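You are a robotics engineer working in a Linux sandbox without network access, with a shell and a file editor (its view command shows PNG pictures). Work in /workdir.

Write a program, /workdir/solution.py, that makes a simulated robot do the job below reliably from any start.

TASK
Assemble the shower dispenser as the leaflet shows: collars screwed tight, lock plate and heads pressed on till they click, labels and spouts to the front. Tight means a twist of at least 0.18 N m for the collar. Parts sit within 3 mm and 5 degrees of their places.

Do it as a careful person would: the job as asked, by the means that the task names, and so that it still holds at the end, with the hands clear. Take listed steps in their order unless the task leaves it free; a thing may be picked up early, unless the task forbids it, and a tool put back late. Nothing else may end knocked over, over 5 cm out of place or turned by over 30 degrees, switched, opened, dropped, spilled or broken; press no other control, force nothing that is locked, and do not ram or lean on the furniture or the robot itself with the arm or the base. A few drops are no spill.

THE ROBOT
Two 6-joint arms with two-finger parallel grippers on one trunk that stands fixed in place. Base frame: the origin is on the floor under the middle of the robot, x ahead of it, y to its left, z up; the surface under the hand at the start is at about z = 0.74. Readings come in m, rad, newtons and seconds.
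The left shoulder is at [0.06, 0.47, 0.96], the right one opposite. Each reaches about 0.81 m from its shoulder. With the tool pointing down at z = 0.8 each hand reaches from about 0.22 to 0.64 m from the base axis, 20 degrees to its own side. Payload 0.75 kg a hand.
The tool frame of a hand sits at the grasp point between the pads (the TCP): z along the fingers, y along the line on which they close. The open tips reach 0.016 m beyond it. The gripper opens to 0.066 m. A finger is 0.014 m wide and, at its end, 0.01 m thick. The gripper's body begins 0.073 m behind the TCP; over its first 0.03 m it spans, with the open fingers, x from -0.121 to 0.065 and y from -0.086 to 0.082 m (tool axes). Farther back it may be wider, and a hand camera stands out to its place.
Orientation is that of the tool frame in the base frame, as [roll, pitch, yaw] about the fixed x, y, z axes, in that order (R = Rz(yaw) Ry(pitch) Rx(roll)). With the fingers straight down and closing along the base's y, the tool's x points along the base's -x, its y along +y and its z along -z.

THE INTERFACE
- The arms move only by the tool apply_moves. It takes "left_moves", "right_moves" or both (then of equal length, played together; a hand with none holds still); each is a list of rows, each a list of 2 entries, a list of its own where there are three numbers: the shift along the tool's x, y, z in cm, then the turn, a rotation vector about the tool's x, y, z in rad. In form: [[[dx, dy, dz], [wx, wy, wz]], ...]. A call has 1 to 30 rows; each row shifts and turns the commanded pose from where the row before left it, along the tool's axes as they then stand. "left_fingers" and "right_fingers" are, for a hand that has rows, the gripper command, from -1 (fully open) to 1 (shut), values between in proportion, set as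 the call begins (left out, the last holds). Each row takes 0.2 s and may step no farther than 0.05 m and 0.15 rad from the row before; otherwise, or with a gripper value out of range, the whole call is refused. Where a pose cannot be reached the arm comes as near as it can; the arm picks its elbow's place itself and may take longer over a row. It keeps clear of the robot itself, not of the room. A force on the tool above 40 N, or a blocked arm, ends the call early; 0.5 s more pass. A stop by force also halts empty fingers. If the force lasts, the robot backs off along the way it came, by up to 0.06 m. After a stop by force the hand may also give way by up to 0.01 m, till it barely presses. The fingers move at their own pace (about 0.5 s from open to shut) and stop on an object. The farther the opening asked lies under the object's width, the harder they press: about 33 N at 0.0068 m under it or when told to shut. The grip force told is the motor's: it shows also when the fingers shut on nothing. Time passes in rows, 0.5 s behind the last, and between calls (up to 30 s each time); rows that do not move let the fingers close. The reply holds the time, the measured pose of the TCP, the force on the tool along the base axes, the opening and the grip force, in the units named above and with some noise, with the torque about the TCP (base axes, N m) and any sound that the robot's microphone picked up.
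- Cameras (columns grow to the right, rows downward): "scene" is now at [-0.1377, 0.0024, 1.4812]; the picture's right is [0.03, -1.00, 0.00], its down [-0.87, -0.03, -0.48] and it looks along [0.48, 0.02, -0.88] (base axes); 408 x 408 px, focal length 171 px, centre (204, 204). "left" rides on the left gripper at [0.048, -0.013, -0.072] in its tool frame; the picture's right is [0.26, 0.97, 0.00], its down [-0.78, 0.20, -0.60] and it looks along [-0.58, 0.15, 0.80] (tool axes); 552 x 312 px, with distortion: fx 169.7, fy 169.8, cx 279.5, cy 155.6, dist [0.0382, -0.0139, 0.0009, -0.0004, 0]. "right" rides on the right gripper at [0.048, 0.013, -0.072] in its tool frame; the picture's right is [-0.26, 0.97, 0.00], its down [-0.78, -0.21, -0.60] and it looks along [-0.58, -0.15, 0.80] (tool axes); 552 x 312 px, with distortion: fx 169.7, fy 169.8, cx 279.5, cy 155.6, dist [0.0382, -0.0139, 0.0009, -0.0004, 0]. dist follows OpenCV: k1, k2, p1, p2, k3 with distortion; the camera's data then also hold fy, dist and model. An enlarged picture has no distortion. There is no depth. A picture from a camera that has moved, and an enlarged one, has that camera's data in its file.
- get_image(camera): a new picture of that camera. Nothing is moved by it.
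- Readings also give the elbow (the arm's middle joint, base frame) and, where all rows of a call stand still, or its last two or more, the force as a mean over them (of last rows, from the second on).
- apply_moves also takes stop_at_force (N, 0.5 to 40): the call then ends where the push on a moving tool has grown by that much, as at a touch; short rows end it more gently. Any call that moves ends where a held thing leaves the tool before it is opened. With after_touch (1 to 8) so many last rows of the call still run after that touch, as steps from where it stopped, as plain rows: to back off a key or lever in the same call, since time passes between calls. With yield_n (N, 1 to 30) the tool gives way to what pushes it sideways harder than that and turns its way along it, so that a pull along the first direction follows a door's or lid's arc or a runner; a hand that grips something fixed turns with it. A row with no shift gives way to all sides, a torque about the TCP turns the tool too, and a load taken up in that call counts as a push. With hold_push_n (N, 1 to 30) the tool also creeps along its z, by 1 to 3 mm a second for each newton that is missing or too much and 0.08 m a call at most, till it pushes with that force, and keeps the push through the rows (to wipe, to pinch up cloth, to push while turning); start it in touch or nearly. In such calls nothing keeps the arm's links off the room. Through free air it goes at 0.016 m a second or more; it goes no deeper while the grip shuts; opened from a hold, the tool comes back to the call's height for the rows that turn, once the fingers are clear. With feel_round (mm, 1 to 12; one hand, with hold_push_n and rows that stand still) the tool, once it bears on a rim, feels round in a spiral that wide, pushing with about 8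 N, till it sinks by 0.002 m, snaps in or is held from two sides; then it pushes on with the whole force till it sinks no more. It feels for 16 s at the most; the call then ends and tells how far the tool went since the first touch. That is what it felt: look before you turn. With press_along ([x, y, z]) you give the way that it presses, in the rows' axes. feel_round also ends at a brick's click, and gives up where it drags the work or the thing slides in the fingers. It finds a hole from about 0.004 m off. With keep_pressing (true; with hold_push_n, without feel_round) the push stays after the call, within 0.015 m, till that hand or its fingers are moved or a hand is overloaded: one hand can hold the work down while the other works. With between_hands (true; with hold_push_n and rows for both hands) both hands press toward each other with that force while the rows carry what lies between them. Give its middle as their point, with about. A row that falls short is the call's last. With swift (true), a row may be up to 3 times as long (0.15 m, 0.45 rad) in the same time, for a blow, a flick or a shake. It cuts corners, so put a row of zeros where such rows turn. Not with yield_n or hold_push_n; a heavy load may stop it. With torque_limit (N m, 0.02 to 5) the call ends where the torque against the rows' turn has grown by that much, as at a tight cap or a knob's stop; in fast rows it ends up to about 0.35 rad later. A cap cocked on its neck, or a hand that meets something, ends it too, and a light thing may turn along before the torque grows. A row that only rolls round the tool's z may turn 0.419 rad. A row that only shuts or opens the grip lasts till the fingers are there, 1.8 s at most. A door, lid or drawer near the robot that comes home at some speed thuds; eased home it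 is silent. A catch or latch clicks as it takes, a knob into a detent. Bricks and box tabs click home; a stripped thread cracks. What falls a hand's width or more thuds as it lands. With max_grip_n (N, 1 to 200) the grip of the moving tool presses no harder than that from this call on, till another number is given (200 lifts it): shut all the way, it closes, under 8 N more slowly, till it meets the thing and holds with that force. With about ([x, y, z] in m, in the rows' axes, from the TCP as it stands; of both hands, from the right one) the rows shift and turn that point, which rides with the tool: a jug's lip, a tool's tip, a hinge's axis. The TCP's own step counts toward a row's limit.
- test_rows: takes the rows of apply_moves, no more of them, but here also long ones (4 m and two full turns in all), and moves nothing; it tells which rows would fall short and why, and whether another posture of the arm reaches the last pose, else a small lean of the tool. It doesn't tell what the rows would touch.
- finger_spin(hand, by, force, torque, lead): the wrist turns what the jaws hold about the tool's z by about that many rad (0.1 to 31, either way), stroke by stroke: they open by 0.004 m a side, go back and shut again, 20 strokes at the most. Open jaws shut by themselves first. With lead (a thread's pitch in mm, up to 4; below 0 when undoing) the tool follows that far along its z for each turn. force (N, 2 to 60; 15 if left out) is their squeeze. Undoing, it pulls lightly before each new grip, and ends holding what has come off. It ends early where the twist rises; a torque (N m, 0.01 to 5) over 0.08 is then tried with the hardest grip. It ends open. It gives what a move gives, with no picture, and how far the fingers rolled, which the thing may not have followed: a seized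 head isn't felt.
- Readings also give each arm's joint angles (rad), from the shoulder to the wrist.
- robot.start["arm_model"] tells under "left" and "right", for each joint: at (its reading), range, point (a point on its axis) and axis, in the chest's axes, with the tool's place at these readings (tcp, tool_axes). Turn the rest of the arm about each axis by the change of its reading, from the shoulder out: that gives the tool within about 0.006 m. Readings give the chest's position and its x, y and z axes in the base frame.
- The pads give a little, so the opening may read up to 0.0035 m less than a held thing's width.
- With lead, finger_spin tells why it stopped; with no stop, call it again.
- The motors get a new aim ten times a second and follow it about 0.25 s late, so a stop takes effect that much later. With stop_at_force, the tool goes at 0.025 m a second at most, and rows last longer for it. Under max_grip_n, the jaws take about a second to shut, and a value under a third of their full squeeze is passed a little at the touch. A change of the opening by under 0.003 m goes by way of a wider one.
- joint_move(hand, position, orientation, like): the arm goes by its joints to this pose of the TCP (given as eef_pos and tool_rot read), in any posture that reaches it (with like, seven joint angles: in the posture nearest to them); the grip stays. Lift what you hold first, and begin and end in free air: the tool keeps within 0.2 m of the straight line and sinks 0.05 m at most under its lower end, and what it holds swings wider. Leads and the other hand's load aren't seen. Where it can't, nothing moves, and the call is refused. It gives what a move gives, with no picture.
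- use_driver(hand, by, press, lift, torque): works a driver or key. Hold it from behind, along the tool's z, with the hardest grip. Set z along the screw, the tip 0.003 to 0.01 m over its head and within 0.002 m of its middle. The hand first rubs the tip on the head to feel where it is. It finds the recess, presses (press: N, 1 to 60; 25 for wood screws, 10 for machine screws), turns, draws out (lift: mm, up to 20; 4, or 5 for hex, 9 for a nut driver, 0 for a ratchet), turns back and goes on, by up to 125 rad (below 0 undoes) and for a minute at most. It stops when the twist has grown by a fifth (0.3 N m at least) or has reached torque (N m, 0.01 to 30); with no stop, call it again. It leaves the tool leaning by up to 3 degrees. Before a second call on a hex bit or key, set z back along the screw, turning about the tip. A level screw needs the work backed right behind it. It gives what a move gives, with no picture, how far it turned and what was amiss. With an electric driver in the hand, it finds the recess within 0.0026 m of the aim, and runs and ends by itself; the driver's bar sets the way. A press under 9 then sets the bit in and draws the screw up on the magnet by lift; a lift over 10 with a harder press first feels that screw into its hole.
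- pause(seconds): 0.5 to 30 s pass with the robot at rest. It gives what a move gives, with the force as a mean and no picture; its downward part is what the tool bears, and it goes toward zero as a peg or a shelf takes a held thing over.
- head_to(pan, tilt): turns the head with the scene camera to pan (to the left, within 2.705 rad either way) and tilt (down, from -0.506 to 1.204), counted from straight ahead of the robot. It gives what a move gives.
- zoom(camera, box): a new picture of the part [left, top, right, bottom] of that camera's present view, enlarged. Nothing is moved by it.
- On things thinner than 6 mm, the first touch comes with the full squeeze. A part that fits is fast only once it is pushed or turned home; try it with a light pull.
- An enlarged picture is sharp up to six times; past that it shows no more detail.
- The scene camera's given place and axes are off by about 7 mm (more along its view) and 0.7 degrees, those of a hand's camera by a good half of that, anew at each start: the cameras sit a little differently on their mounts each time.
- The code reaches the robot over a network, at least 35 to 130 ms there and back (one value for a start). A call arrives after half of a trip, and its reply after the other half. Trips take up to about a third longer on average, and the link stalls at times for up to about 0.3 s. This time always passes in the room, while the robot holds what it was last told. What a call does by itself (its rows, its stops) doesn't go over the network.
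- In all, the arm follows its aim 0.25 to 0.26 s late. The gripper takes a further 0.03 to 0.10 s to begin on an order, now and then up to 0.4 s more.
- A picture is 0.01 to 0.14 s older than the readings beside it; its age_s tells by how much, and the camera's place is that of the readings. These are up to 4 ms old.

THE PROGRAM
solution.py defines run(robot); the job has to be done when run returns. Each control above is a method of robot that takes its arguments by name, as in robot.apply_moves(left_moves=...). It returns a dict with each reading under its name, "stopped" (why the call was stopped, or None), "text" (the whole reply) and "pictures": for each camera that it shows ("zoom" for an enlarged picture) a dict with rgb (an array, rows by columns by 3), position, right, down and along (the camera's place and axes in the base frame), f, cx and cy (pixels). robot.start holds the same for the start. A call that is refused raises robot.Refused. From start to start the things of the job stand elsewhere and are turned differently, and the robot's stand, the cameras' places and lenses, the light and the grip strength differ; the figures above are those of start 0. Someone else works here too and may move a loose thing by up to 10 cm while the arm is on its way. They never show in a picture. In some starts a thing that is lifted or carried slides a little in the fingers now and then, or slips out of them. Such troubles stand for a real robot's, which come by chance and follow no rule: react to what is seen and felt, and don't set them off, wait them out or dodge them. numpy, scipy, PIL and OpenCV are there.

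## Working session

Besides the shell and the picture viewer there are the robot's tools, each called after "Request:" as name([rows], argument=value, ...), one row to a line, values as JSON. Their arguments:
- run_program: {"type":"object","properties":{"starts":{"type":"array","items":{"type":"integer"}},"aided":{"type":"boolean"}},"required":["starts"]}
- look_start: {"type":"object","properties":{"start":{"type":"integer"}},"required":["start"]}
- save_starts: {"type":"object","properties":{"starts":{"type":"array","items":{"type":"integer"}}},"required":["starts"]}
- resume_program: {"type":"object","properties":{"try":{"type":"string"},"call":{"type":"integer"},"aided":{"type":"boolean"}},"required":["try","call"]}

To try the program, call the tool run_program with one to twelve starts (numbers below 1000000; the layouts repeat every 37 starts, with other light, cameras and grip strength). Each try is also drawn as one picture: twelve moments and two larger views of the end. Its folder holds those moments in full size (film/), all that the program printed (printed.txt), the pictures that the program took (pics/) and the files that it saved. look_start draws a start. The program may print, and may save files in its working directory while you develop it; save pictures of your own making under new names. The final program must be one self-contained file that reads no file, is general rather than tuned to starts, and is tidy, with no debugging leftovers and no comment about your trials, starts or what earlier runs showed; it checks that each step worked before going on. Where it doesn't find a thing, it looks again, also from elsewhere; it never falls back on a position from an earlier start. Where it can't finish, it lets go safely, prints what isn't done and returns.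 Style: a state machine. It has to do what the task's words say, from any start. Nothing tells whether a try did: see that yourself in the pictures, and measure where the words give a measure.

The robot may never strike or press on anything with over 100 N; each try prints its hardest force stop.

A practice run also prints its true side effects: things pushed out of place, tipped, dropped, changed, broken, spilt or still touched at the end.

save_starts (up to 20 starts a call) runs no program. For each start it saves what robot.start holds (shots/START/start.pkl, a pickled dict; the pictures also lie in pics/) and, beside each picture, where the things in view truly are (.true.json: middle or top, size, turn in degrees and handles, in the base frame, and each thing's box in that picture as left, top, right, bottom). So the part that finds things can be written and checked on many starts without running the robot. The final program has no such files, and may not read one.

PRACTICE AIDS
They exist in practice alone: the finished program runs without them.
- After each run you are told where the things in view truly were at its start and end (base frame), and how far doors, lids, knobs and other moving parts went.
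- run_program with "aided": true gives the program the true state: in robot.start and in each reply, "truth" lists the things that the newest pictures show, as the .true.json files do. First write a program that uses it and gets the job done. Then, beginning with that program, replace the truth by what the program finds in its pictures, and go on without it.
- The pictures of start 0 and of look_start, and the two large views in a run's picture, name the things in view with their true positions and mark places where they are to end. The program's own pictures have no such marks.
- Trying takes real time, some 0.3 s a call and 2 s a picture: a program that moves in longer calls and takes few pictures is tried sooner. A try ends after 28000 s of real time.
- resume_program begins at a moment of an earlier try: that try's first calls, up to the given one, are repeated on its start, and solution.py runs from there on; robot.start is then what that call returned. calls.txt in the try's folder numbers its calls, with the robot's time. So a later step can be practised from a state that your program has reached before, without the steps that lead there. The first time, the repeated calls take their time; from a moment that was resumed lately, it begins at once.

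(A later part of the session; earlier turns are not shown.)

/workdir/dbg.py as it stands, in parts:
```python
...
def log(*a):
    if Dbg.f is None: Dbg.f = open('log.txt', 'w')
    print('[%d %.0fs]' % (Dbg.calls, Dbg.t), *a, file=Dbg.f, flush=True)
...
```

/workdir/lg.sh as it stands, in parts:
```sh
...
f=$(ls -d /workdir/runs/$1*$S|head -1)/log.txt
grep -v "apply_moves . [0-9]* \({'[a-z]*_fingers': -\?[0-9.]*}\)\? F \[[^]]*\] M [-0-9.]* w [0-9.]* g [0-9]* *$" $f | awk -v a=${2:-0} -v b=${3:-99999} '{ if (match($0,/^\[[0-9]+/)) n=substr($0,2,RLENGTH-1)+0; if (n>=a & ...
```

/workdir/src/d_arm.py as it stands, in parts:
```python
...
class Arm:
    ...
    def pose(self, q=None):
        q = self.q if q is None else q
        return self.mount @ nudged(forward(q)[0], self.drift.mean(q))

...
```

```bash
cd /workdir; cat > f.sh <<'E'
#!/bin/bash
# f.sh run_start from to [width]: plain log lines
awk -v a=$2 -v b=$3 '{ if (match($0,/^\[[0-9]+/)) n=substr($0,2,RLENGTH-1)+0; if (n>=a && n<=b) print }' /workdir/runs/$1/log.txt | sed 's/  */ /g; s/\[ /[/g; s/apply_moves //; s/ [0-9]*s\]/]/; s/{.[a-z]*_fingers.: [-0-9.]*} //; s/; the commanded pose.*//' | cut -c1-${4:-200}
E
chmod +x f.sh; n=$(grep -m1 "MOVE.*head" runs/027_start17/log.txt | tr -d '[' | cut -d' ' -f1); ./f.sh 027_start17 $n 999 | grep -v "^\[[0-9]*\] . 1 F.* g [0-9]* *$" | head -90
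```

```text
[179] l 6 F [1.2 -1.7 -7.3] M -0.03 w 45.1 g 0 
[179] glide True [0. 0.3 35. 0. 0. 0. ] -> [0.7 -1.4 3.9 -0.1 -0.2 2.2]
[179] MISFIT collar on the orange bottle True [0.3 0. 0.3]
[179] STATE take 
[179] MOVE cost 1.21 right head head on the pump in the orange bottle from [151.1 -359.4 23. ] z [-0. 0.4 -0.9] x [0.3 0.9 0.4] to [3. -66.8 155.2] z [-0.4 0.3 -0.9] x [-0.7 0.6 0.5] w 24.0
[180] l 30 F [5.7 4.9 5. ] M -0.05 w 45.1 g 0 
[182] r 27 F [-12.8 -19.2 -4.6] M 0.01 w 66.3 g 0 
[185] LOOK 27 right tool [54.6 -152.1 205.6] moved [4.1 -7.2 -12.1 -3.3 -2. 3.1] board 0.66 381 br [0.2 -0.8 0.1]
[186] r 25 F [3.2 1.3 4.4] M 0.07 w 40.7 g 0 
[188] LOOK 28 right tool [150.5 -369.2 62. ] moved [-2. 7.4 -3.7 -2.5 -2.3 1.8] board 0.82 136 br [0.2 -0.8 0.1]
[188] head cr 0.82 c[143.7 -345.4 11. ] yaw -61.5 lean 10.3 TRUE c[145. -345. 10.] yaw -63.0 tilt 0 err [-1.3 -0.4 1. ] 
[189] settle True [2.6 -9.5 1.4 -0.5 1.1 -1.3] -> [0.5 -0.2 1.4 0. -0.2 0.4]
[190] r 5 F [-9.4 -4.4 3.9] M 0.06 w 40.7 g 0 
[190] glide True [-0.8 12.7 -26.7 0. -0.2 0.4] -> [-0.2 1.3 0.6 -0.1 -0.2 -0.3]
[192] LOOK 29 right tool [151.8 -366.8 34.8] moved [-0.2 0.3 0.1 -0. -0.2 0.1] board 0.86 112 br [0.2 -0.8 0.1]
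[192] head cr 0.81 c[143.9 -345. 10.7] yaw -62.1 lean 9.4 TRUE c[145. -345. 10.] yaw -63.0 tilt 0 err [-1.1 -0. 0.7] 
[198] settle True [-0.1 1.2 0.2 0.6 -0.8 -0.9] -> [-0.3 0.8 -1.5 -0. 0. 0.2]
[199] r 3 F [-9.4 -3.6 4.9] M 0.05 w 40.7 g 0 
[199] glide True [-0.9 6.7 -14.2 -0. 0. 0.2] -> [1.2 1. 0.3 -0.1 -0.2 0.1]
[200] settle True [1.2 1. 0.3 -0.1 -0.2 0.1] -> [0.7 0.4 0.9 0.3 0. 0.2]
[201] r 4 {'max_grip_n': 200, 'right_fingers': 1.0} F [-7.8 -3.4 3.6] M 0.02 w 23.3 g 20 
[202] r 5 F [7.7 2.4 -6.2] M 0.07 w 23.3 g 20 
[202] glide True [0. 0. 30. 0. 0. 0.] -> [-2.1 -2.2 -2.6 -0.5 0.4 -0.3]
[202] STATE carry head
[203] r 18 F [-13.2 -20.8 -3.5] M -0.00 w 23.3 g 20 
[205] LOOK 30 right tool [2. -66.2 186.9] moved [0.6 0.2 -2. 0.2 -0.8 -0.5] board 0.69 458 br [0.3 -0.6 -0.1]
[205] head cr 0.57 c[-14.3 -63.6 175.8] yaw 1.1 lean 1.4 TRUE c[-14. -64. 176.] yaw -1.0 tilt 7 err [-0.3 0.4 -0.2] inhand [-7. 1. 20.2 27.8 -1.1 -50.1]
[205] pump cr 0.00 c[0.7 -64. 86.2] yaw -75.6 lean 0.3 TRUE c[0. -65. 86.] yaw -76.0 tilt 0 err [0.7 1. 0.2] 
[207] settle True [0.9 -0.7 10.3 -0.2 1.3 -1.2] -> [-0.1 -0.1 -0.5 -0.1 -0.1 -0. ]
[208] r 5 F [17.4 25.3 1. ] M -0.01 w 23.3 g 20 
[208] glide True [-0.1 -0. -25.5 -0.1 -0.1 -0. ] -> [-1. 0.1 -1.2 -0.2 0.3 0. ]
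[210] RELOCATED head [2.1 -0.1 -0.9 -1.6 5.6 1.4]
[210] LOOK 31 right tool [3.9 -67.3 172.7] moved [-0.5 -0.3 -0.8 0.1 0. 0. ] board 0.72 430 br [0.5 -0.3 0. ]
[210] head cr 0.82 c[-13. -63.7 164.7] yaw -1.6 lean 5.3 TRUE c[-13. -65. 162.] yaw -2.0 tilt 8 err [0. 1.3 2.7] inhand [-4.7 1.1 19. 23.3 -2.4 -52.3]
[210] pump cr 0.00 c[1. -63.7 86.3] yaw -75.3 lean 0.3 TRUE c[0. -65. 86.] yaw -76.0 tilt 0 err [1. 1.3 0.3] 
[218] settle False [0.6 -0.5 -2.5 -4.6 -2.7 1.8] -> [1.3 -0.5 4.1 0.1 -0.3 0.1]
[220] LOOK 32 right tool [2.7 -66.5 166.8] moved [0.1 -0.9 0.3 0.2 -0.1 -0.2] board 0.66 421 br [0.3 -0.3 0. ]
[220] head cr 0.84 c[-14. -64. 158.] yaw -0.5 lean 1.1 TRUE c[-14. -65. 155.] yaw -1.0 tilt 3 err [0. 1. 3.] inhand [-4.5 1. 19. 22.6 -2.6 -52.6]
[220] pump cr 0.00 c[0.4 -63.5 86.4] yaw -75.1 lean 0.2 TRUE c[0. -65. 86.] yaw -75.0 tilt 0 err [0.4 1.5 0.4] 
[225] settle True [0.6 0.5 3.9 -0.8 -0.7 0.5] -> [0.1 -0.1 1.2 -0.1 0. -0.4]
[225] STATE put_in head
[226] glide True [0.1 -0.1 -6. -0.1 0. -0.4] -> [-0.6 0.2 -3. 0. 0.3 0.2]
[227] glide True [-0.6 0.2 -6. 0. 0.3 0.2] -> [-0.4 0.5 -1.5 -0.4 -0.1 0.5]
[228] glide True [-0.4 0.5 -6. -0.4 -0.1 0.5] -> [-0.5 0.3 -5.9 -0.5 -0. 0.4]
[229] r 3 F [11.1 17.5 12. ] M -0.03 w 23.3 g 20 
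[229] glide True [-0.5 0.3 -8. -0.5 -0. 0.4] -> [-0.8 -2.5 -8.4 -1.3 0.3 0.4]
[231] LOOK 33 right tool [3.7 -63.9 162.2] moved [-0.1 -0.6 -0.1 0.3 0.1 -0. ] board 0.67 390 br [0.5 -0.6 0.1]
[231] head cr 0.82 c[-12.7 -61.4 152.5] yaw -0.2 lean 2.5 TRUE c[-13. -62. 151.] yaw -1.0 tilt 4 err [0.3 0.6 1.5] inhand [-4.9 1.3 19.3 22.9 -3.6 -52.4]
[231] pump cr 0.00 c[1.3 -62.2 86.4] yaw -75.0 lean 0.9 TRUE c[1. -63. 86.] yaw -75.0 tilt 2 err [0.3 0.8 0.4] 
[232] r 3 F [-14.6 -22.4 -4. ] M 0.01 w 23.3 g 20 
[232] glide True [0.4 0.2 8.9 -2.2 1.2 0.3] -> [1.4 2.4 -0.2 -0. -0.1 0.4]
[234] LOOK 34 right tool [2.8 -65.2 171.4] moved [0.2 0.9 0.1 -0.2 0. -0.1] board 0.69 405 br [0.5 -0.5 0. ]
[234] head cr 0.85 c[-13.8 -62.9 162.1] yaw -0.5 lean 0.1 TRUE c[-14. -64. 160.] yaw -1.0 tilt 1 err [0.2 1.1 2.1] inhand [-4.7 1.4 19.2 22.8 -3.9 -52.4]
[234] pump cr 0.05 c[0.2 -61.4 86.3] yaw -75.2 lean 0.9 TRUE c[0. -65. 95.] yaw -75.0 tilt 1 err [0.2 3.6 -8.7] 
[242] settle False [-0.3 2.3 -0.5 -0.1 -0. 0.5] -> [1.6 -1.4 -9.3 -0.2 0.9 0. ]
[244] LOOK 35 right tool [-0.7 -62.9 181.4] moved [-1.3 -1.4 1.2 0.2 -0.2 0. ] board 0.66 444 br [-0.2 -0.5 -0.1]
[244] head cr 0.84 c[-17.2 -60.6 172. ] yaw -0.1 lean 1.1 TRUE c[-16. -61. 173.] yaw 0.0 tilt 2 err [-1.2 0.4 -1. ] inhand [-4.6 1.4 19.1 22.6 -3.9 -52.5]
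[244] pump cr 0.00 c[-0. -60.8 86.4] yaw -75.5 lean 1.1 TRUE c[-1. -62. 109.] yaw -75.0 tilt 2 err [1. 1.2 -22.6] 
[244] settle False [3. 0.6 -10.6 -0.6 0.9 -0.1] -> [3. 0.6 -10.6 -0.6 0.9 -0.1]
[246] LOOK 36 right tool [-0.5 -62.1 184.4] moved [0.2 0.8 3. 0.3 -0.2 0. ] board 0.68 465 br [0.2 -0.5 -0.1]
[246] head cr 0.84 c[-17. -59.7 175. ] yaw -0.2 lean 1.5 TRUE c[-16. -61. 173.] yaw 0.0 tilt 2 err [-1. 1.3 2. ] inhand [-4.5 1.4 19.1 22.4 -4. -52.6]
[246] pump cr 0.00 c[0. -59.6 86.4] yaw -75.4 lean 1.6 TRUE c[-1. -62. 109.] yaw -75.0 tilt 2 err [1. 2.4 -22.6] 
[246] settle False [2.6 1.4 -13.7 -1.1 1. 0.1] -> [2.6 1.4 -13.7 -1.1 1. 0.1]
[248] LOOK 37 right tool [-0.4 -61.9 184.5] moved [0.1 0.2 0.1 -0. 0. 0. ] board 0.69 467 br [0.3 -0.5 -0.1]
[248] head cr 0.82 c[-16.9 -59.5 175.2] yaw -0.2 lean 1.5 TRUE c[-16. -61. 173.] yaw 0.0 tilt 2 err [-0.9 1.5 2.2] inhand [-4.5 1.4 19.1 22.2 -4. -52.7]
[248] pump cr 0.00 c[0.2 -59.3 86.4] yaw -75.1 lean 1.7 TRUE c[-1. -62. 109.] yaw -75.0 tilt 2 err [1.2 2.7 -22.6] 
[248] settle False [2.8 1.5 -13.7 -1.2 0.9 0.2] -> [2.8 1.5 -13.7 -1.2 0.9 0.2]
[248] TROUBLE Trouble('the head cannot be brought over its place')
[248] STATE recover head
[248] glide False [0. 0. 30. 0. 0. 0.] -> [0. 0. 30. 0. 0. 0.]
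[248] STATE survey head
[249] r 30 F [5.1 -2.4 5.2] M 0.04 w 23.3 g 20 
[250] r 3 F [-4. 3.8 -7.2] M 0.02 w 23.3 g 20 
[257] SURVEY
[257] True False green bottle cr 0.82 c[288.9 256.3 16.8] yaw 98.5 lean 90.1 TRUE c[291. 258. 15.] yaw 93.0 tilt 90 err [-2.1 -1.7 1.8] [0. 0. 0. 0.]
[257] True True blue bottle cr 0.89 c[96.3 74.6 53.2] yaw 7.4 lean 0.1 TRUE c[96. 74. 53.] yaw 97.0 tilt 0 err [0.3 0.6 0.2] [-4. 0. 0. 0.]
[257] True False pump cr 0.60 c[170.9 240.2 66. ] yaw -0.0 lean 1.0 TRUE c[170. 240. 66.] yaw 0.0 tilt 0 err [0.9 0.2 0. ] 
[257] STATE carry head
[257] TROUBLE Trouble('out of reach of the right hand')
[257] STATE recover head
[258] r 5 F [-3.9 3.5 -9.4] M 0.01 w 23.3 g 20 
[258] glide True [0. 0. 30. 0. 0. 0.] -> [-1.1 0.8 -1.5 0. 0.1 0.2]
[258] STATE survey head
[266] SURVEY
[266] True False green bottle cr 0.82 c[288.9 256.3 16.8] yaw 98.5 lean 90.1 TRUE c[291. 258. 15.] yaw 93.0 tilt 90 err [-2.1 -1.7 1.8] [0. 0. 0. 0.]
[266] True True blue bottle cr 0.89 c[96.3 74.6 53.2] yaw 7.4 lean 0.1 TRUE c[96. 74. 53.] yaw 97.0 tilt 0 err [0.3 0.6 0.2] [-6. 0. 0. 0.]
[266] True False pump cr 0.60 c[170.9 240.2 66. ] yaw -0.0 lean 1.0 TRUE c[170. 240. 66.] yaw 0.0 tilt 0 err [0.9 0.2 0. ] 
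[266] STATE carry head
[267] r 28 F [-5.3 -5.2 -0.3] M -0.02 w 24.1 g 20 stopped in row 28 (right hand): the force on the tool passed its limit at 52 N (the readings are from after the stop)
[267] TROUBLE Trouble('the right arm was stopped on its way')
```

```bash
cd /workdir; n=$(grep -m1 "MOVE.*head" runs/027_start11/log.txt | tr -d '[' | cut -d' ' -f1); ./f.sh 027_start11 $n 999 | grep -v "^\[[0-9]*\] . 1 F.* g [0-9]* *$" | grep -v "pump cr\|bottle cr" | head -120 | cut -c1-175
```

```text
[237] l 6 F [2.5 -2.1 -7.4] M 0.01 w 44.8 g 0 
[237] glide True [-0.2 0.3 35. 0. 0. 0. ] -> [-0.9 0.9 1. 0. 0.2 0.1]
[237] MISFIT collar on the blue bottle True [0.1 0.2 0.1]
[237] STATE take 
[237] MOVE cost 4.09 right head STAGE from [141.6 -373. 19. ] z [0.2 0.5 -0.8] x [-0.4 -0.7 -0.6] to [-69.1 -184. 21.1] z [-0.2 0.4 -0.9] x [-0.4 0.8 0.5] w 24.0
[238] l 30 F [4.7 4.3 4.4] M 0.01 w 44.8 g 0 
[240] r 23 F [3.3 0.5 3.9] M 0.10 w 40.9 g 0 
[242] LOOK 33 right tool [130.9 -390.3 50.4] moved [0.1 2.4 0.3 0.3 -0.1 0.6] board 0.75 166 br [0.2 0.3 0. ]
[242] head cr 0.29 c[143.3 -358.7 24.2] yaw -82.7 lean 64.0 TRUE c[157. -364. 10.] yaw 73.0 tilt 95 err [-13.7 5.3 14.2] 
[244] LOOK 34 right tool [131. -390.2 49.6] moved [0. 0.1 -0.9 -0.1 0.1 0. ] board 0.76 169 br [-0. 0.3 -0.1]
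[244] head cr 0.32 c[152. -376.8 15.8] yaw -168.9 lean 105.2 TRUE c[157. -364. 10.] yaw 73.0 tilt 95 err [-5. -12.8 5.8] 
[244] STATE survey head
[245] r 23 F [4.9 -4.4 5.4] M -0.00 w 40.9 g 0 
[252] SURVEY
[252] True False head cr 0.76 c[140.1 -220.5 11. ] yaw 112.5 lean 4.4 TRUE c[140. -221. 10.] yaw 112.0 tilt 0 err [0.1 0.5 1. ] 
[252] False False head cr 0.08 c[152. -376.8 15.8] yaw -168.9 lean 105.2 TRUE c[157. -364. 10.] yaw 73.0 tilt 95 err [-5. -12.8 5.8] 
[252] STATE search head
[253] r 22 F [-13.9 -10.1 -1.1] M 0.03 w 40.9 g 0 
[255] LOOK 35 right tool [67.4 -317.9 159.1] moved [0. 0.1 1.4 -0.1 0.5 -0. ] board 0.82 268 br [1. -1.5 -0.1]
[255] STATE search head
[256] r 7 F [-20.6 -9.9 -1.1] M 0.03 w 40.9 g 0 
[258] LOOK 36 right tool [222.8 -345.1 132.2] moved [1.3 -0.6 0.3 -0.3 0.7 0.3] board 0.83 89 br [0.9 -1.7 -0.1]
[258] STATE inspect head
[259] r 5 F [21.6 11.7 -4. ] M -0.01 w 40.9 g 0 
[259] STATE check head
[261] RELOCATED head [-1.4 2.6 -8.2 0.1 0.2 -2.2]
[261] LOOK 37 right tool [134.7 -332. 96.6] moved [-1.4 -0.3 -0. 0.3 -0.4 -0.1] board 0.80 160 br [0.9 -1.7 -0.1]
[261] head cr 0.16 c[150.1 -280.1 -6.7] yaw -9.1 lean 21.5 TRUE c[146. -275. 22.] yaw 0.0 tilt 0 err [4.1 -5.1 -28.7] 
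[263] LOOK 38 right tool [134.4 -332.1 97.3] moved [-0.3 -0.1 0.6 -0. 0. 0. ] board 0.82 168 br [0.9 -1.7 -0.1]
[263] head cr 0.35 c[145.1 -285.6 10. ] yaw -1.7 lean 31.0 TRUE c[146. -275. 22.] yaw 0.0 tilt 0 err [-0.9 -10.6 -12. ] 
[263] STATE survey head
[264] r 24 F [5. -5.1 5.8] M -0.07 w 40.9 g 0 
[271] SURVEY
[271] True False head cr 0.76 c[140.1 -220.5 11. ] yaw 112.5 lean 4.4 TRUE c[140. -221. 10.] yaw 112.0 tilt 0 err [0.1 0.5 1. ] 
[271] False False head cr 0.11 c[145.1 -285.6 10. ] yaw -1.7 lean 31.0 TRUE c[146. -275. 22.] yaw 0.0 tilt 0 err [-0.9 -10.6 -12. ] 
[271] STATE search head
[272] l 30 F [-8.2 13.8 0.7] M 0.06 w 44.8 g 0 
[275] LOOK 39 left tool [3. -168.3 107.4] moved [-0.1 -0.7 0.1 0. 0.1 0.3] board 0.75 246 br [0.5 -1.2 -0.1]
[275] STATE inspect head
[276] l 4 F [1.9 -2.4 -6.3] M -0.05 w 44.8 g 0 
[276] STATE check head
[278] RELOCATED head [-0.3 -0.2 0.4 2.2 -1.5 -2.5]
[278] LOOK 40 left tool [1.7 -181.7 155.6] moved [-0.5 0. 1. -0.2 0.1 0.2] board 0.64 205 br [0.5 -0.9 -0.3]
[278] head cr 0.59 c[148.1 -351.7 20.6] yaw -133.1 lean 48.9 TRUE c[157. -364. 10.] yaw 73.0 tilt 95 err [-8.9 12.3 10.6] 
[278] STATE take 
[278] MOVE cost 4.45 right head STAGE from [134.2 -357.4 25.8] z [0.2 -0.4 -0.9] x [1. -0.1 0.3] to [-71.5 -188.2 21.1] z [-0.2 0.4 -0.9] x [0.4 -0.8 -0.5] w 24.0
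[279] l 30 F [4.7 3.5 4.6] M 0.07 w 44.8 g 0 
[280] r 29 F [2.6 2.1 4.1] M -0.08 w 40.9 g 0 
[282] RELOCATED head [0.4 2.5 -3.7 -2.5 -2.5 -7.5]
[282] LOOK 41 right tool [118.1 -343.1 61.3] moved [-0.8 0.4 0.3 -0.3 -0.1 0. ] board 0.84 187 br [0.5 -0.9 -0.3]
[282] head cr 0.11 c[149.4 -349.2 15.7] yaw -140.5 lean 51.6 TRUE c[157. -364. 10.] yaw 73.0 tilt 95 err [-7.6 14.8 5.7] 
[284] LOOK 42 right tool [117.9 -343.5 59.8] moved [-0.2 -0.4 -1.5 -0.2 -0. -0. ] board 0.85 182 br [0.5 -0.9 -0.3]
[284] head cr 0.76 c[156.6 -362.7 9.5] yaw -171.7 lean 94.2 TRUE c[157. -364. 10.] yaw 73.0 tilt 95 err [-0.4 1.3 -0.5] 
[284] STATE inspect head
[285] r 8 F [-20.7 -14.4 -1.3] M 0.06 w 40.9 g 0 
[285] STATE check head
[287] LOOK 43 right tool [168.5 -291.9 115.6] moved [-0.2 -0.2 0.7 0. 0.1 -0.1] board 0.75 289 br [1.3 -1.1 0. ]
[287] head cr 0.59 c[146.3 -275.2 23.2] yaw -0.3 lean 1.8 TRUE c[146. -275. 22.] yaw 0.0 tilt 0 err [0.3 -0.2 1.2] 
[287] STATE inspect head
[288] r 6 F [21. 15.2 -3.9] M 0.04 w 40.9 g 0 
[288] STATE check head
[290] RELOCATED head [-0.4 -1.5 1.3 -2.1 1.8 -0.8]
[290] LOOK 44 right tool [141.3 -270.3 106.5] moved [-0.5 -0.2 0.4 0.1 -0.3 -0.1] board 0.67 253 br [1.3 -1.1 -0. ]
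[290] head cr 0.74 c[139.8 -223.8 14.6] yaw 110.7 lean 3.0 TRUE c[140. -221. 10.] yaw 112.0 tilt 0 err [-0.2 -2.8 4.6] 
[290] STATE inspect head
[291] r 5 F [19.3 7.9 -4.1] M 0.06 w 40.9 g 0 
[291] STATE check head
[293] LOOK 45 right tool [151.8 -388.8 109.2] moved [-1.8 -0. 0.7 0.1 -0.1 -0. ] board 0.75 320 br [1.3 -1.1 -0. ]
[293] head cr 0.73 c[146.1 -275.5 22.7] yaw 0.3 lean 0.6 TRUE c[146. -275. 22.] yaw 0.0 tilt 0 err [0.1 -0.5 0.7] 
[293] STATE inspect head
[294] r 11 F [16.7 14. -2.4] M -0.01 w 40.9 g 0 
[294] STATE check head
[296] RELOCATED head [0.3 2.3 -1.2 2.5 0.6 1.5]
[296] LOOK 46 right tool [68.2 -250.4 108.2] moved [-0.2 0.4 0.5 -0.1 0. -0.1] board 0.80 240 br [1.2 -1.1 -0.1]
[296] head cr 0.77 c[139.9 -220.5 10.6] yaw 111.7 lean 2.0 TRUE c[140. -221. 10.] yaw 112.0 tilt 0 err [-0.1 0.5 0.6] 
[296] STATE take 
[296] MOVE cost 7.09 right head head on the pump in the blue bottle from [158.2 -368.6 17.4] z [-0.2 0. -1. ] x [-0.1 1. 0.1] to [-12.7 -9. 150.3] z [0. 1. -0.] x [-0. -0. -1.
[297] r 18 F [3.9 1.7 4.7] M -0.04 w 65.9 g 0 
[299] LOOK 47 right tool [163.8 -372.4 61.9] moved [-1.6 -0.7 0.8 0. -0.3 0.2] board 0.90 141 br [1.2 -1.1 -0.1]
[299] head cr 0.74 c[156.3 -362.5 9.8] yaw -171.6 lean 93.4 TRUE c[157. -364. 10.] yaw 73.0 tilt 95 err [-0.7 1.5 -0.2] 
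[301] settle True [3.7 2. -0.5 -1.1 1.1 0.9] -> [0. 0.1 0.9 -0. -0.3 0.1]
[302] r 5 F [7.8 2.5 1.7] M -0.07 w 65.9 g 0 
[302] glide True [-6.1 1.5 -29.5 -0. -0.3 0.1] -> [-0.8 2.1 1.3 0.3 0.3 -0.2]
[304] LOOK 48 right tool [161.9 -371.6 29.4] moved [-0.3 -0.5 -0.3 -0.3 -0.3 0.2] board 0.88 118 br [1.2 -1.1 -0.1]
[304] head cr 0.82 c[156.4 -362.6 9.4] yaw -171.9 lean 92.8 TRUE c[157. -364. 10.] yaw 73.0 tilt 95 err [-0.6 1.4 -0.6] 
[305] settle True [-0.3 2.5 1.3 -0.2 1.2 -0.5] -> [-0.8 -0.2 -3.1 -0.2 0. -0. ]
[306] r 4 F [6. 1.3 10.7] M -0.05 w 65.0 g 0 
[306] glide True [-3.6 0.4 -16.9 -0.2 0. -0. ] -> [-3.4 -1.8 -7.2 -0.1 0.3 0.3]
[310] settle False [-3.4 -1.8 -7.2 -0.1 0.3 0.3] -> [-2.9 -1.4 -6.1 -0.4 0.9 -0.2]
[311] BRACKET [-9. -2. 0.] -1.0
[311] r 4 {'max_grip_n': 200, 'right_fingers': 1.0} F [-5.8 -3.4 19.9] M 0.06 w 23.2 g 32 
[311] TROUBLE Trouble('the head did not come into the fingers')
[311] STATE recover head
[312] r 3 F [4.4 -0.1 27.9] M -0.09 w 35.3 g 0 
[313] r 7 F [-19.5 -8.2 2.1] M -0.00 w 37.3 g 0 
[313] glide True [9.8 1.3 43.9 0. 0. 0. ] -> [12.3 4.3 31.6 1.8 -3.7 -0.3]
[313] STATE survey head
[314] r 25 F [4.6 -3.8 5.8] M -0.02 w 37.3 g 0 
[323] RELOCATED bracket [1.6 1.6 -0. 0. -0. -0.5]
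[323] SURVEY
[323] True False head cr 0.77 c[131.8 -224.9 9.7] yaw 111.1 lean 23.1 TRUE c[125. -230. 8.] yaw 109.0 tilt 21 err [6.8 5.1 1.7] 
[323] True False head cr 0.64 c[149.1 -277.9 9.5] yaw 0.0 lean 19.3 TRUE c[129. -280. 21.] yaw -1.0 tilt 12 err [20.1 2.1 -11.5] 
[323] True False head cr 0.47 c[196.1 -364.9 8.2] yaw 172.6 lean 11.3 TRUE c[194. -371. 9.] yaw 72.0 tilt 95 err [2.1 6.1 -0.8] 
[323] STATE take 
[323] MOVE cost 3.10 right head STAGE from [128. -216.4 26.4] z [-0. 0.3 -1. ] x [-0.9 0.5 0.1] to [-75. -190.8 21.9] z [0.1 0.1 -1. ] x [-0.8 -0.6 -0.2] w 24.0
[324] r 29 F [3.6 2.1 3.5] M 0.08 w 41.2 g 0 
[326] LOOK 49 right tool [134.6 -227. 58.1] moved [5.2 2. 3.1 -0.8 -3.2 -0. ] board 0.36 128 br [-3.1 -1.5 -0.6]
[326] head cr 0.80 c[131.9 -227.1 10.8] yaw 110.1 lean 20.1 TRUE c[125. -230. 8.] yaw 109.0 tilt 21 err [6.9 2.9 2.8] 
[327] settle True [-5.9 -3.2 12. -0.7 2. -0.8] -> [0.1 -0.4 3.7 -0. -0.1 -0.1]
[328] r 5 F [-4.1 -3. 3.1] M -0.04 w 41.2 g 0 
[328] glide True [-0.3 8.3 -26.1 -0. -0.1 -0.1] -> [-1.7 2.2 -6. -0.3 0.6 0.2]
[330] LOOK 50 right tool [131. -224.3 46.7] moved [1.1 -0.5 0.4 -0.2 -0.5 -0.2] board 0.42 124 br [-3.1 -1.5 -0.6]
[330] head cr 0.74 c[132. -227.5 10.9] yaw 109.9 lean 20.1 TRUE c[125. -230. 8.] yaw 109.0 tilt 21 err [7. 2.5 2.9] 
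[337] settle True [-2.7 2.3 -6.2 -0.3 1.3 0.3] -> [0.7 0.1 0.3 0.1 -0.2 -0.1]
[338] r 3 F [-6.8 -4.4 3.7] M -0.02 w 41.2 g 0 
[338] glide True [0.5 4. -13.1 0.1 -0.2 -0.1] -> [-3.9 -2. -5.2 -0.5 0.9 -0. ]
[339] settle True [-3.9 -2. -5.2 -0.5 0.9 -0. ] -> [0.7 -0.4 0.9 -0.1 -0.3 -0.1]
[340] r 4 {'max_grip_n': 200, 'right_fingers': 1.0} F [-3.8 -2.6 3.4] M 0.06 w 23.5 g 32 
[341] r 5 F [14.3 10.2 -6.4] M -0.05 w 23.5 g 32 
[341] glide True [0. 0. 30. 0. 0. 0.] -> [-1.6 -0.8 0.2 -0.2 0.2 -0.1]
```

```bash
cd /workdir && ls && wc -l src/* && cat mk.sh exp.py dbg.py ed.py f.sh lg.sh
```

```text
C.pkl
D.json
H0.pkl
HL.pkl
SC.pkl
SH.pkl
WS.pkl
bak
bundle.out
bundle.py
dbg.py
dev.py
dims.py
ed.py
exp.py
explib.py
f.sh
lay.py
lg.sh
mk.sh
mont.py
old
old_chain.py
ov.py
pc.py
pics
prof
prof.py
runs
sheet.py
shots
shp.py
solution.py
src
start0
t1.py
t10.py
t11.py
t12.py
t13.py
t14.py
t15.py
t16.py
t17.py
t2.py
t3.py
t4.out
t4.py
t5.py
t5b.py
t6.py
t7.py
t8.py
t9.py
v
   240 src/a_geom.py
   251 src/b_view.py
    46 src/c_arm.py
   217 src/d_arm.py
   119 src/e_models.py
   295 src/f_things.py
   288 src/g_world.py
   344 src/h_plan.py
   311 src/i_skills.py
   200 src/j_job.py
  2311 total
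#!/bin/bash
# mk.sh exp.py -> solution.py with the dev harness
cd /workdir; (for f in src/[a-y]_*.py; do cat $f; echo; echo; done; cat dbg.py; [ -n "$1" ] && cat $1) > solution.py; python -c "import ast;ast.parse(open('solution.py').read())"
def run(robot):
    global best_move
    _best = best_move
    def best_move(world, things, seats):
        n = sum(not s.part for s in seats)
        return _best(world, sorted(things, key=lambda t: -lean(t.pose))[:n], seats)
    def edit(job):
        w = job.world; _choose = job.choose
        def choose():
            if len(w.steps[0]) == 3:
                k = min(range(3), key=lambda k: (lean(w.things[k].pose) > 0.1) + 0.5 * (not w.things[k].labelled()) + abs(w.things[k].centre[0]))
                w.steps = [[w.steps[i][k]] for i in (0, 1, 2, 4)]
            return _choose()
        job.choose = choose
    dev_run(robot, edit, 3)
# ================================================================ DEV HARNESS
import pickle, time, os, traceback
np.set_printoptions(precision=1, suppress=True, linewidth=200)
U = np.repeat([1e3, 1 / DEG], 3)
class Dbg: last = None; n = 0; calls = 0; truth = {}; B = None; f = None; looks = []; t = 0; cpu = time.process_time(); PICS = True
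def log(*a):
    if Dbg.f is None: Dbg.f = open('log.txt', 'w')
    print('[%d %.0fs]' % (Dbg.calls, Dbg.t), *a, file=Dbg.f, flush=True)
def draw(view, bodies, blockers=None, scale=2, gamma=0.7, apart=3, im=None, color=(255, 0, 0)):
    if im is None: im = cv2.resize((255 * (view.rgb / 255.) ** gamma).astype(np.uint8), None, fx=scale, fy=scale, interpolation=cv2.INTER_CUBIC)
    if not bodies: return im
    t = Trace(view, bodies, bodies if blockers is None else blockers, apart)
    if t.count:
        t.project()
        for u, v in (t.uv + 0.5) * scale - 0.5: cv2.circle(im, (int(round(u * 16)), int(round(v * 16))), 12, color, -1, cv2.LINE_AA, 4)
    return im
NAME = {'green': 'shampoo bottle', 'blue': 'conditioner bottle', 'orange': 'body wash bottle'}
TRUE = {'pump': 'pump', 'collar': 'collar', 'head': 'pump head', 'plate': 'lock plate'}
def versus(th):
    if Dbg.B is None: return ''
    c = [t for t in Dbg.truth if t['name'] == (NAME[th.colour] if th.kind is BOTTLE else TRUE[th.kind.name])]
    if not c: return ''
    tr = min(c, key=lambda t: length(th.centre + Dbg.B - t['centre']))
    return 'TRUE c%s yaw %s tilt %s err %s' % ((tr['centre'] - Dbg.B) * 1e3, wrap(tr['yaw'] + 90, 360), tr['tilt'], (th.centre + Dbg.B - tr['centre']) * 1e3)
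def show(th): return '%s cr %.2f c%s yaw %.1f lean %.1f %s' % (th.name, th.credit, th.centre * 1e3, heading(th.pose) / DEG, lean(th.pose) / DEG, versus(th))
class Spy:
    def __init__(self, robot):
        self.robot, self.start, self.Refused = robot, robot.start, robot.Refused; self.note(robot.start)
    def note(self, r):
        Dbg.t = r.get('time', Dbg.t)
        if r.get('truth'):
            Dbg.truth = r['truth']
            for t in r['truth']:
                if t['name'] == 'dispenser bracket':
                    B = vec(*t['centre'][:2], .75)
                    if Dbg.B is None: Dbg.B = B
                    elif Dbg.last != (t['centre'], t['yaw']): log('BRACKET', (B - Dbg.B) * 1e3, t['yaw'] + 90)
                    Dbg.last = t['centre'], t['yaw']
    def __getattr__(self, name):
        def call(**k):
            r = getattr(self.robot, name)(**k); Dbg.calls += 1; self.note(r)
            if name not in ('get_image', 'zoom'):
                h = k.get('hand') or ('left' if 'left_moves' in k else 'right')
                extra = [l for l in r['text'].split('\n') if not l.startswith(('left_', 'right_', 'time', 'chest', 'head pan', 'Done', 'truth', 'left joints', 'right joints'))]
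                log('   ', name, h[0], len(k.get(h + '_moves', ())), {a: b for a, b in k.items() if 'moves' not in a and a != 'hand'} or '', 'F', np.array(r[h + '_ft_force']), 'M %.2f' % -(Rotation.from_euler('xyz', r[h + '_tool_rot']).as_matrix()[:, 2] @ r[h + '_moment']), 'w %.1f g %.0f' % (r[h + '_width'] * 1e3, r[h + '_grip_force']), r['stopped'] or '', ' | '.join(extra)[:600])
            return r
        return call
def frames(w): return [w.arms[0].tool, w.arms[1].tool, w.bracket] + w.things
def seats(w): return w.seats
def snapshot(w): return dict(things=[(t.name, t.found, t.sure, None if t.seat is None else seats(w).index(t.seat), t.local.copy(), None if t.parent is None else frames(w).index(t.parent), t.credit, t.doubt, t.faces.copy()) for t in w.things], done=[s.done for s in seats(w)], shelf=w.shelf.local, bracket=(w.bracket.local, w.bracket.doubt), leaflet=w.leaflet.local, scene=w.scene_camera.local, mats=dict(w.mats),
    arms=[dict(q=a.q, told=a.told, mount=a.mount, cam=a.camera.local, width=a.width, tool=a.tool.local, drift=dict(a.drift.__dict__), slack=a.aim - a.q, calibrated=a.calibrated) for a in w.arms])
def restore(w, s, live=True):
    for t, (_, t.found, t.sure, seat, t.local, p, t.credit, t.doubt, t.faces) in zip(w.things, s['things']):
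        t.parent = None if p is None else frames(w)[p]
        if 'done' in s and seat is not None: t.seat = seats(w)[seat]; t.seat.part = t; t.seat.done = s['done'][seat]
    w.shelf.local, w.leaflet.local, w.scene_camera.local, w.mats = s['shelf'], s['leaflet'], s['scene'], s['mats']
    if 'bracket' in s: w.bracket.local, w.bracket.doubt = s['bracket']
    for a, d in zip(w.arms, s['arms']):
        a.mount, a.camera.local, a.calibrated = d['mount'], d['cam'], d['calibrated']; a.drift.__dict__.update(d['drift'])
        a.locate(a.told if live else d['told']); a.aim = a.q + d['slack']
        if not live:
            a.width = d['width']; a.tool.local = d['tool']
            for f, k in zip(a.fingers, (-1, 1)): f.local = shift(y=k * a.width / 2)
_view = View.__init__
def view_init(self, picture, camera): _view(self, picture, camera); self.picture = picture
View.__init__ = view_init
_look = World.look
def look(self, arm, focus=(), points=None, **k):
    before = snapshot(self); guess = arm.pose(); taken = []; failed = True
    _pic = self.picture
    def picture(*a, **k): taken.append(_pic(*a, **k)); return taken[-1]
    self.picture = picture
    try:
        views = _look(self, arm, focus, points, **k); failed = False
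        return views
    finally:
        del self.picture
        Dbg.n += 1; bl = self.bodies() + arm.fingers
        log('LOOK', Dbg.n, arm.side, 'FAILED' if failed else '', 'tool', arm.pose()[:3, 3] * 1e3, 'moved', offset(guess, arm.pose()) * U, 'board %.2f %d' % support(taken[:1], [self.board, self.bracket], bl), 'br', (offset(np.eye(4), self.bracket.local) * U)[[0, 1, 5]])
        for t in focus: log('      ', show(t), 'inhand %s' % (np.r_[t.local[:3, 3] * 1e3, t.local[:3, 2] / DEG],) if t.held else '')
        pickle.dump(dict(before=before, after=snapshot(self), side=arm.side, focus=[self.things.index(t) for t in focus], points=points, pics=[v.picture for v in taken], truth=Dbg.truth, B=Dbg.B, call=Dbg.calls, k=k), open('L%03d.pkl' % Dbg.n, 'wb'))
World.look = look
_relocate = relocate
def relocate(mover, *a):
    p = mover.local; r = _relocate(mover, *a)
    if r: log('  RELOCATED', getattr(mover, 'name', 'bracket'), offset(p, mover.local) * U)
    return r
_survey = World.survey
def survey(self, *a, **k):
    r = _survey(self, *a, **k); log('SURVEY')
    for t in self.things:
        if not t.seat and (not t.sure or t.kind is BOTTLE): log('      ', t.found, t.sure, show(t), t.faces if t.kind is BOTTLE else '')
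    return r
World.survey = survey
_settle = Arm.settle
def settle(self, goal, point=(0, 0, 0), *a, **k):
    m0 = np.r_[self.miss(goal, point)] * U; r = _settle(self, goal, point, *a, **k); log('  settle', r, m0, '->', np.r_[self.miss(goal, point)] * U); return r
Arm.settle = settle
_glide = Arm.glide
def glide(self, goal, *a, **k):
    m0 = np.r_[self.miss(goal)] * U; r = _glide(self, goal, *a, **k); log('  glide', r, m0, '->', np.r_[self.miss(goal)] * U); return r
Arm.glide = glide
def checkpoint(w, name, **more): pickle.dump(dict(snapshot(w), B=Dbg.B, **more), open('C%03d_%s.pkl' % (Dbg.calls, name), 'wb')); log('CHECKPOINT', name)
def showmove(m):
    T = m.taking(); P = m.seat.pose @ m.turn @ m.grasp
    log('MOVE cost %.2f' % m.cost, m.arm.side, m.thing.name, getattr(m.seat, 'name', 'STAGE'), 'from', T[:3, 3] * 1e3, 'z', T[:3, 2], 'x', T[:3, 0], 'to', P[:3, 3] * 1e3, 'z', P[:3, 2], 'x', P[:3, 0], 'w', m.width * 1e3)
def resume(robot, run, name):
    import glob
    f = sorted(glob.glob('/workdir/runs/%s*/C*%s.pkl' % (run, name)))[-1]; s = pickle.load(open(f, 'rb')); Dbg.calls = int(os.path.basename(f)[1:4]); Dbg.B = s.get('B', Dbg.B)
    if 'arm_model' not in robot.start or 'left' not in robot.start.get('pictures', {}):
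        st = pickle.load(open('/workdir/shots/0/start.pkl', 'rb')); robot.start = dict(st, **{k: v for k, v in robot.start.items() if k != 'pictures'})
    w = World(robot); restore(w, s); return w, s
def _state(name):
    f = getattr(Job, name)
    def g(self):
        if name != 'choose': log('STATE', name, self.thing.name if self.thing and name not in ('take', 'fasten') else '')
        if name == 'take': showmove(self.move)
        try: return f(self)
        except Exception as e:
            log('TROUBLE', repr(e)); raise
        finally:
            if name in ('check', 'fasten'):
                for s in self.world.seats:
                    if s.part is (self.thing if name == 'check' else self.seat.part) and s.part: log('MISFIT', s.name, s.done, np.array(s.misfit(s.part)) * [1e3, 1e3, 57.3])
    setattr(Job, name, g)
for _n in 'prepare survey choose search inspect check take carry put_in set_down fasten recover finish give_up'.split(): _state(_n)
_press = Arm.press
def press(self, *a, **k):
    _follow = self.follow; rec = [(self.q, self.aim, self.reply[self.side + '_ft_force'], self.reply[self.side + '_moment'])]; p0 = self.pose()
    def follow(*a, **k):
        r = _follow(*a, **k); rec.append((self.q, self.aim, self.reply[self.side + '_ft_force'], self.reply[self.side + '_moment']))
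        log('  press', offset(p0, self.pose()) * U, 'F', np.array(rec[-1][2]), 'clicks', self.clicks); return r
    self.follow = follow
    try: return _press(self, *a, **k)
    finally: del self.follow; pickle.dump(rec, open('P%04d.pkl' % Dbg.calls, 'wb'))
Arm.press = press
def dev_run(robot, edit=None, limit=8):
    global MOST_TROUBLES
    MOST_TROUBLES = limit; t0 = time.time()
    try:
        job = Job(Spy(robot))
        if edit: edit(job)
        job.run()
    except Exception:
        log(traceback.format_exc()); print(traceback.format_exc()[-700:])
    log('END real %.0f cpu %.0f' % (time.time() - t0, time.process_time() - Dbg.cpu))
def sub(f,*pairs):
    f=f if '/' in f or f.endswith('.py') else __import__('glob').glob('/workdir/src/%s_*.py'%f)[0]
    s=open(f).read()
    for a,b in pairs:
        assert s.count(a)==1,(f,a,s.count(a)); s=s.replace(a,b)
    open(f,'w').write(s)
def between(f,a,b,new):
    f=f if '/' in f or f.endswith('.py') else __import__('glob').glob('/workdir/src/%s_*.py'%f)[0]
    s=open(f).read(); assert s.count(a)==1,(a,s.count(a)); i=s.index(a); j=s.index(b,i) if b else len(s)
    open(f,'w').write(s[:i]+new+s[j:])
#!/bin/bash
# f.sh run_start from to [width]: plain log lines
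awk -v a=$2 -v b=$3 '{ if (match($0,/^\[[0-9]+/)) n=substr($0,2,RLENGTH-1)+0; if (n>=a && n<=b) print }' /workdir/runs/$1/log.txt | sed 's/  */ /g; s/\[ /[/g; s/apply_moves //; s/ [0-9]*s\]/]/; s/{.[a-z]*_fingers.: [-0-9.]*} //; s/; the commanded pose.*//' | cut -c1-${4:-200}
#!/bin/bash
# lg.sh run [from] [to]: condensed log
f=$(ls -d /workdir/runs/$1*$S|head -1)/log.txt
grep -v "apply_moves . [0-9]* \({'[a-z]*_fingers': -\?[0-9.]*}\)\? F \[[^]]*\] M [-0-9.]* w [0-9.]* g [0-9]* *$" $f | awk -v a=${2:-0} -v b=${3:-99999} '{ if (match($0,/^\[[0-9]+/)) n=substr($0,2,RLENGTH-1)+0; if (n>=a && n<=b) print }' | sed 's/  */ /g; s/\[ /[/g' | cut -c1-${W:-260}
```

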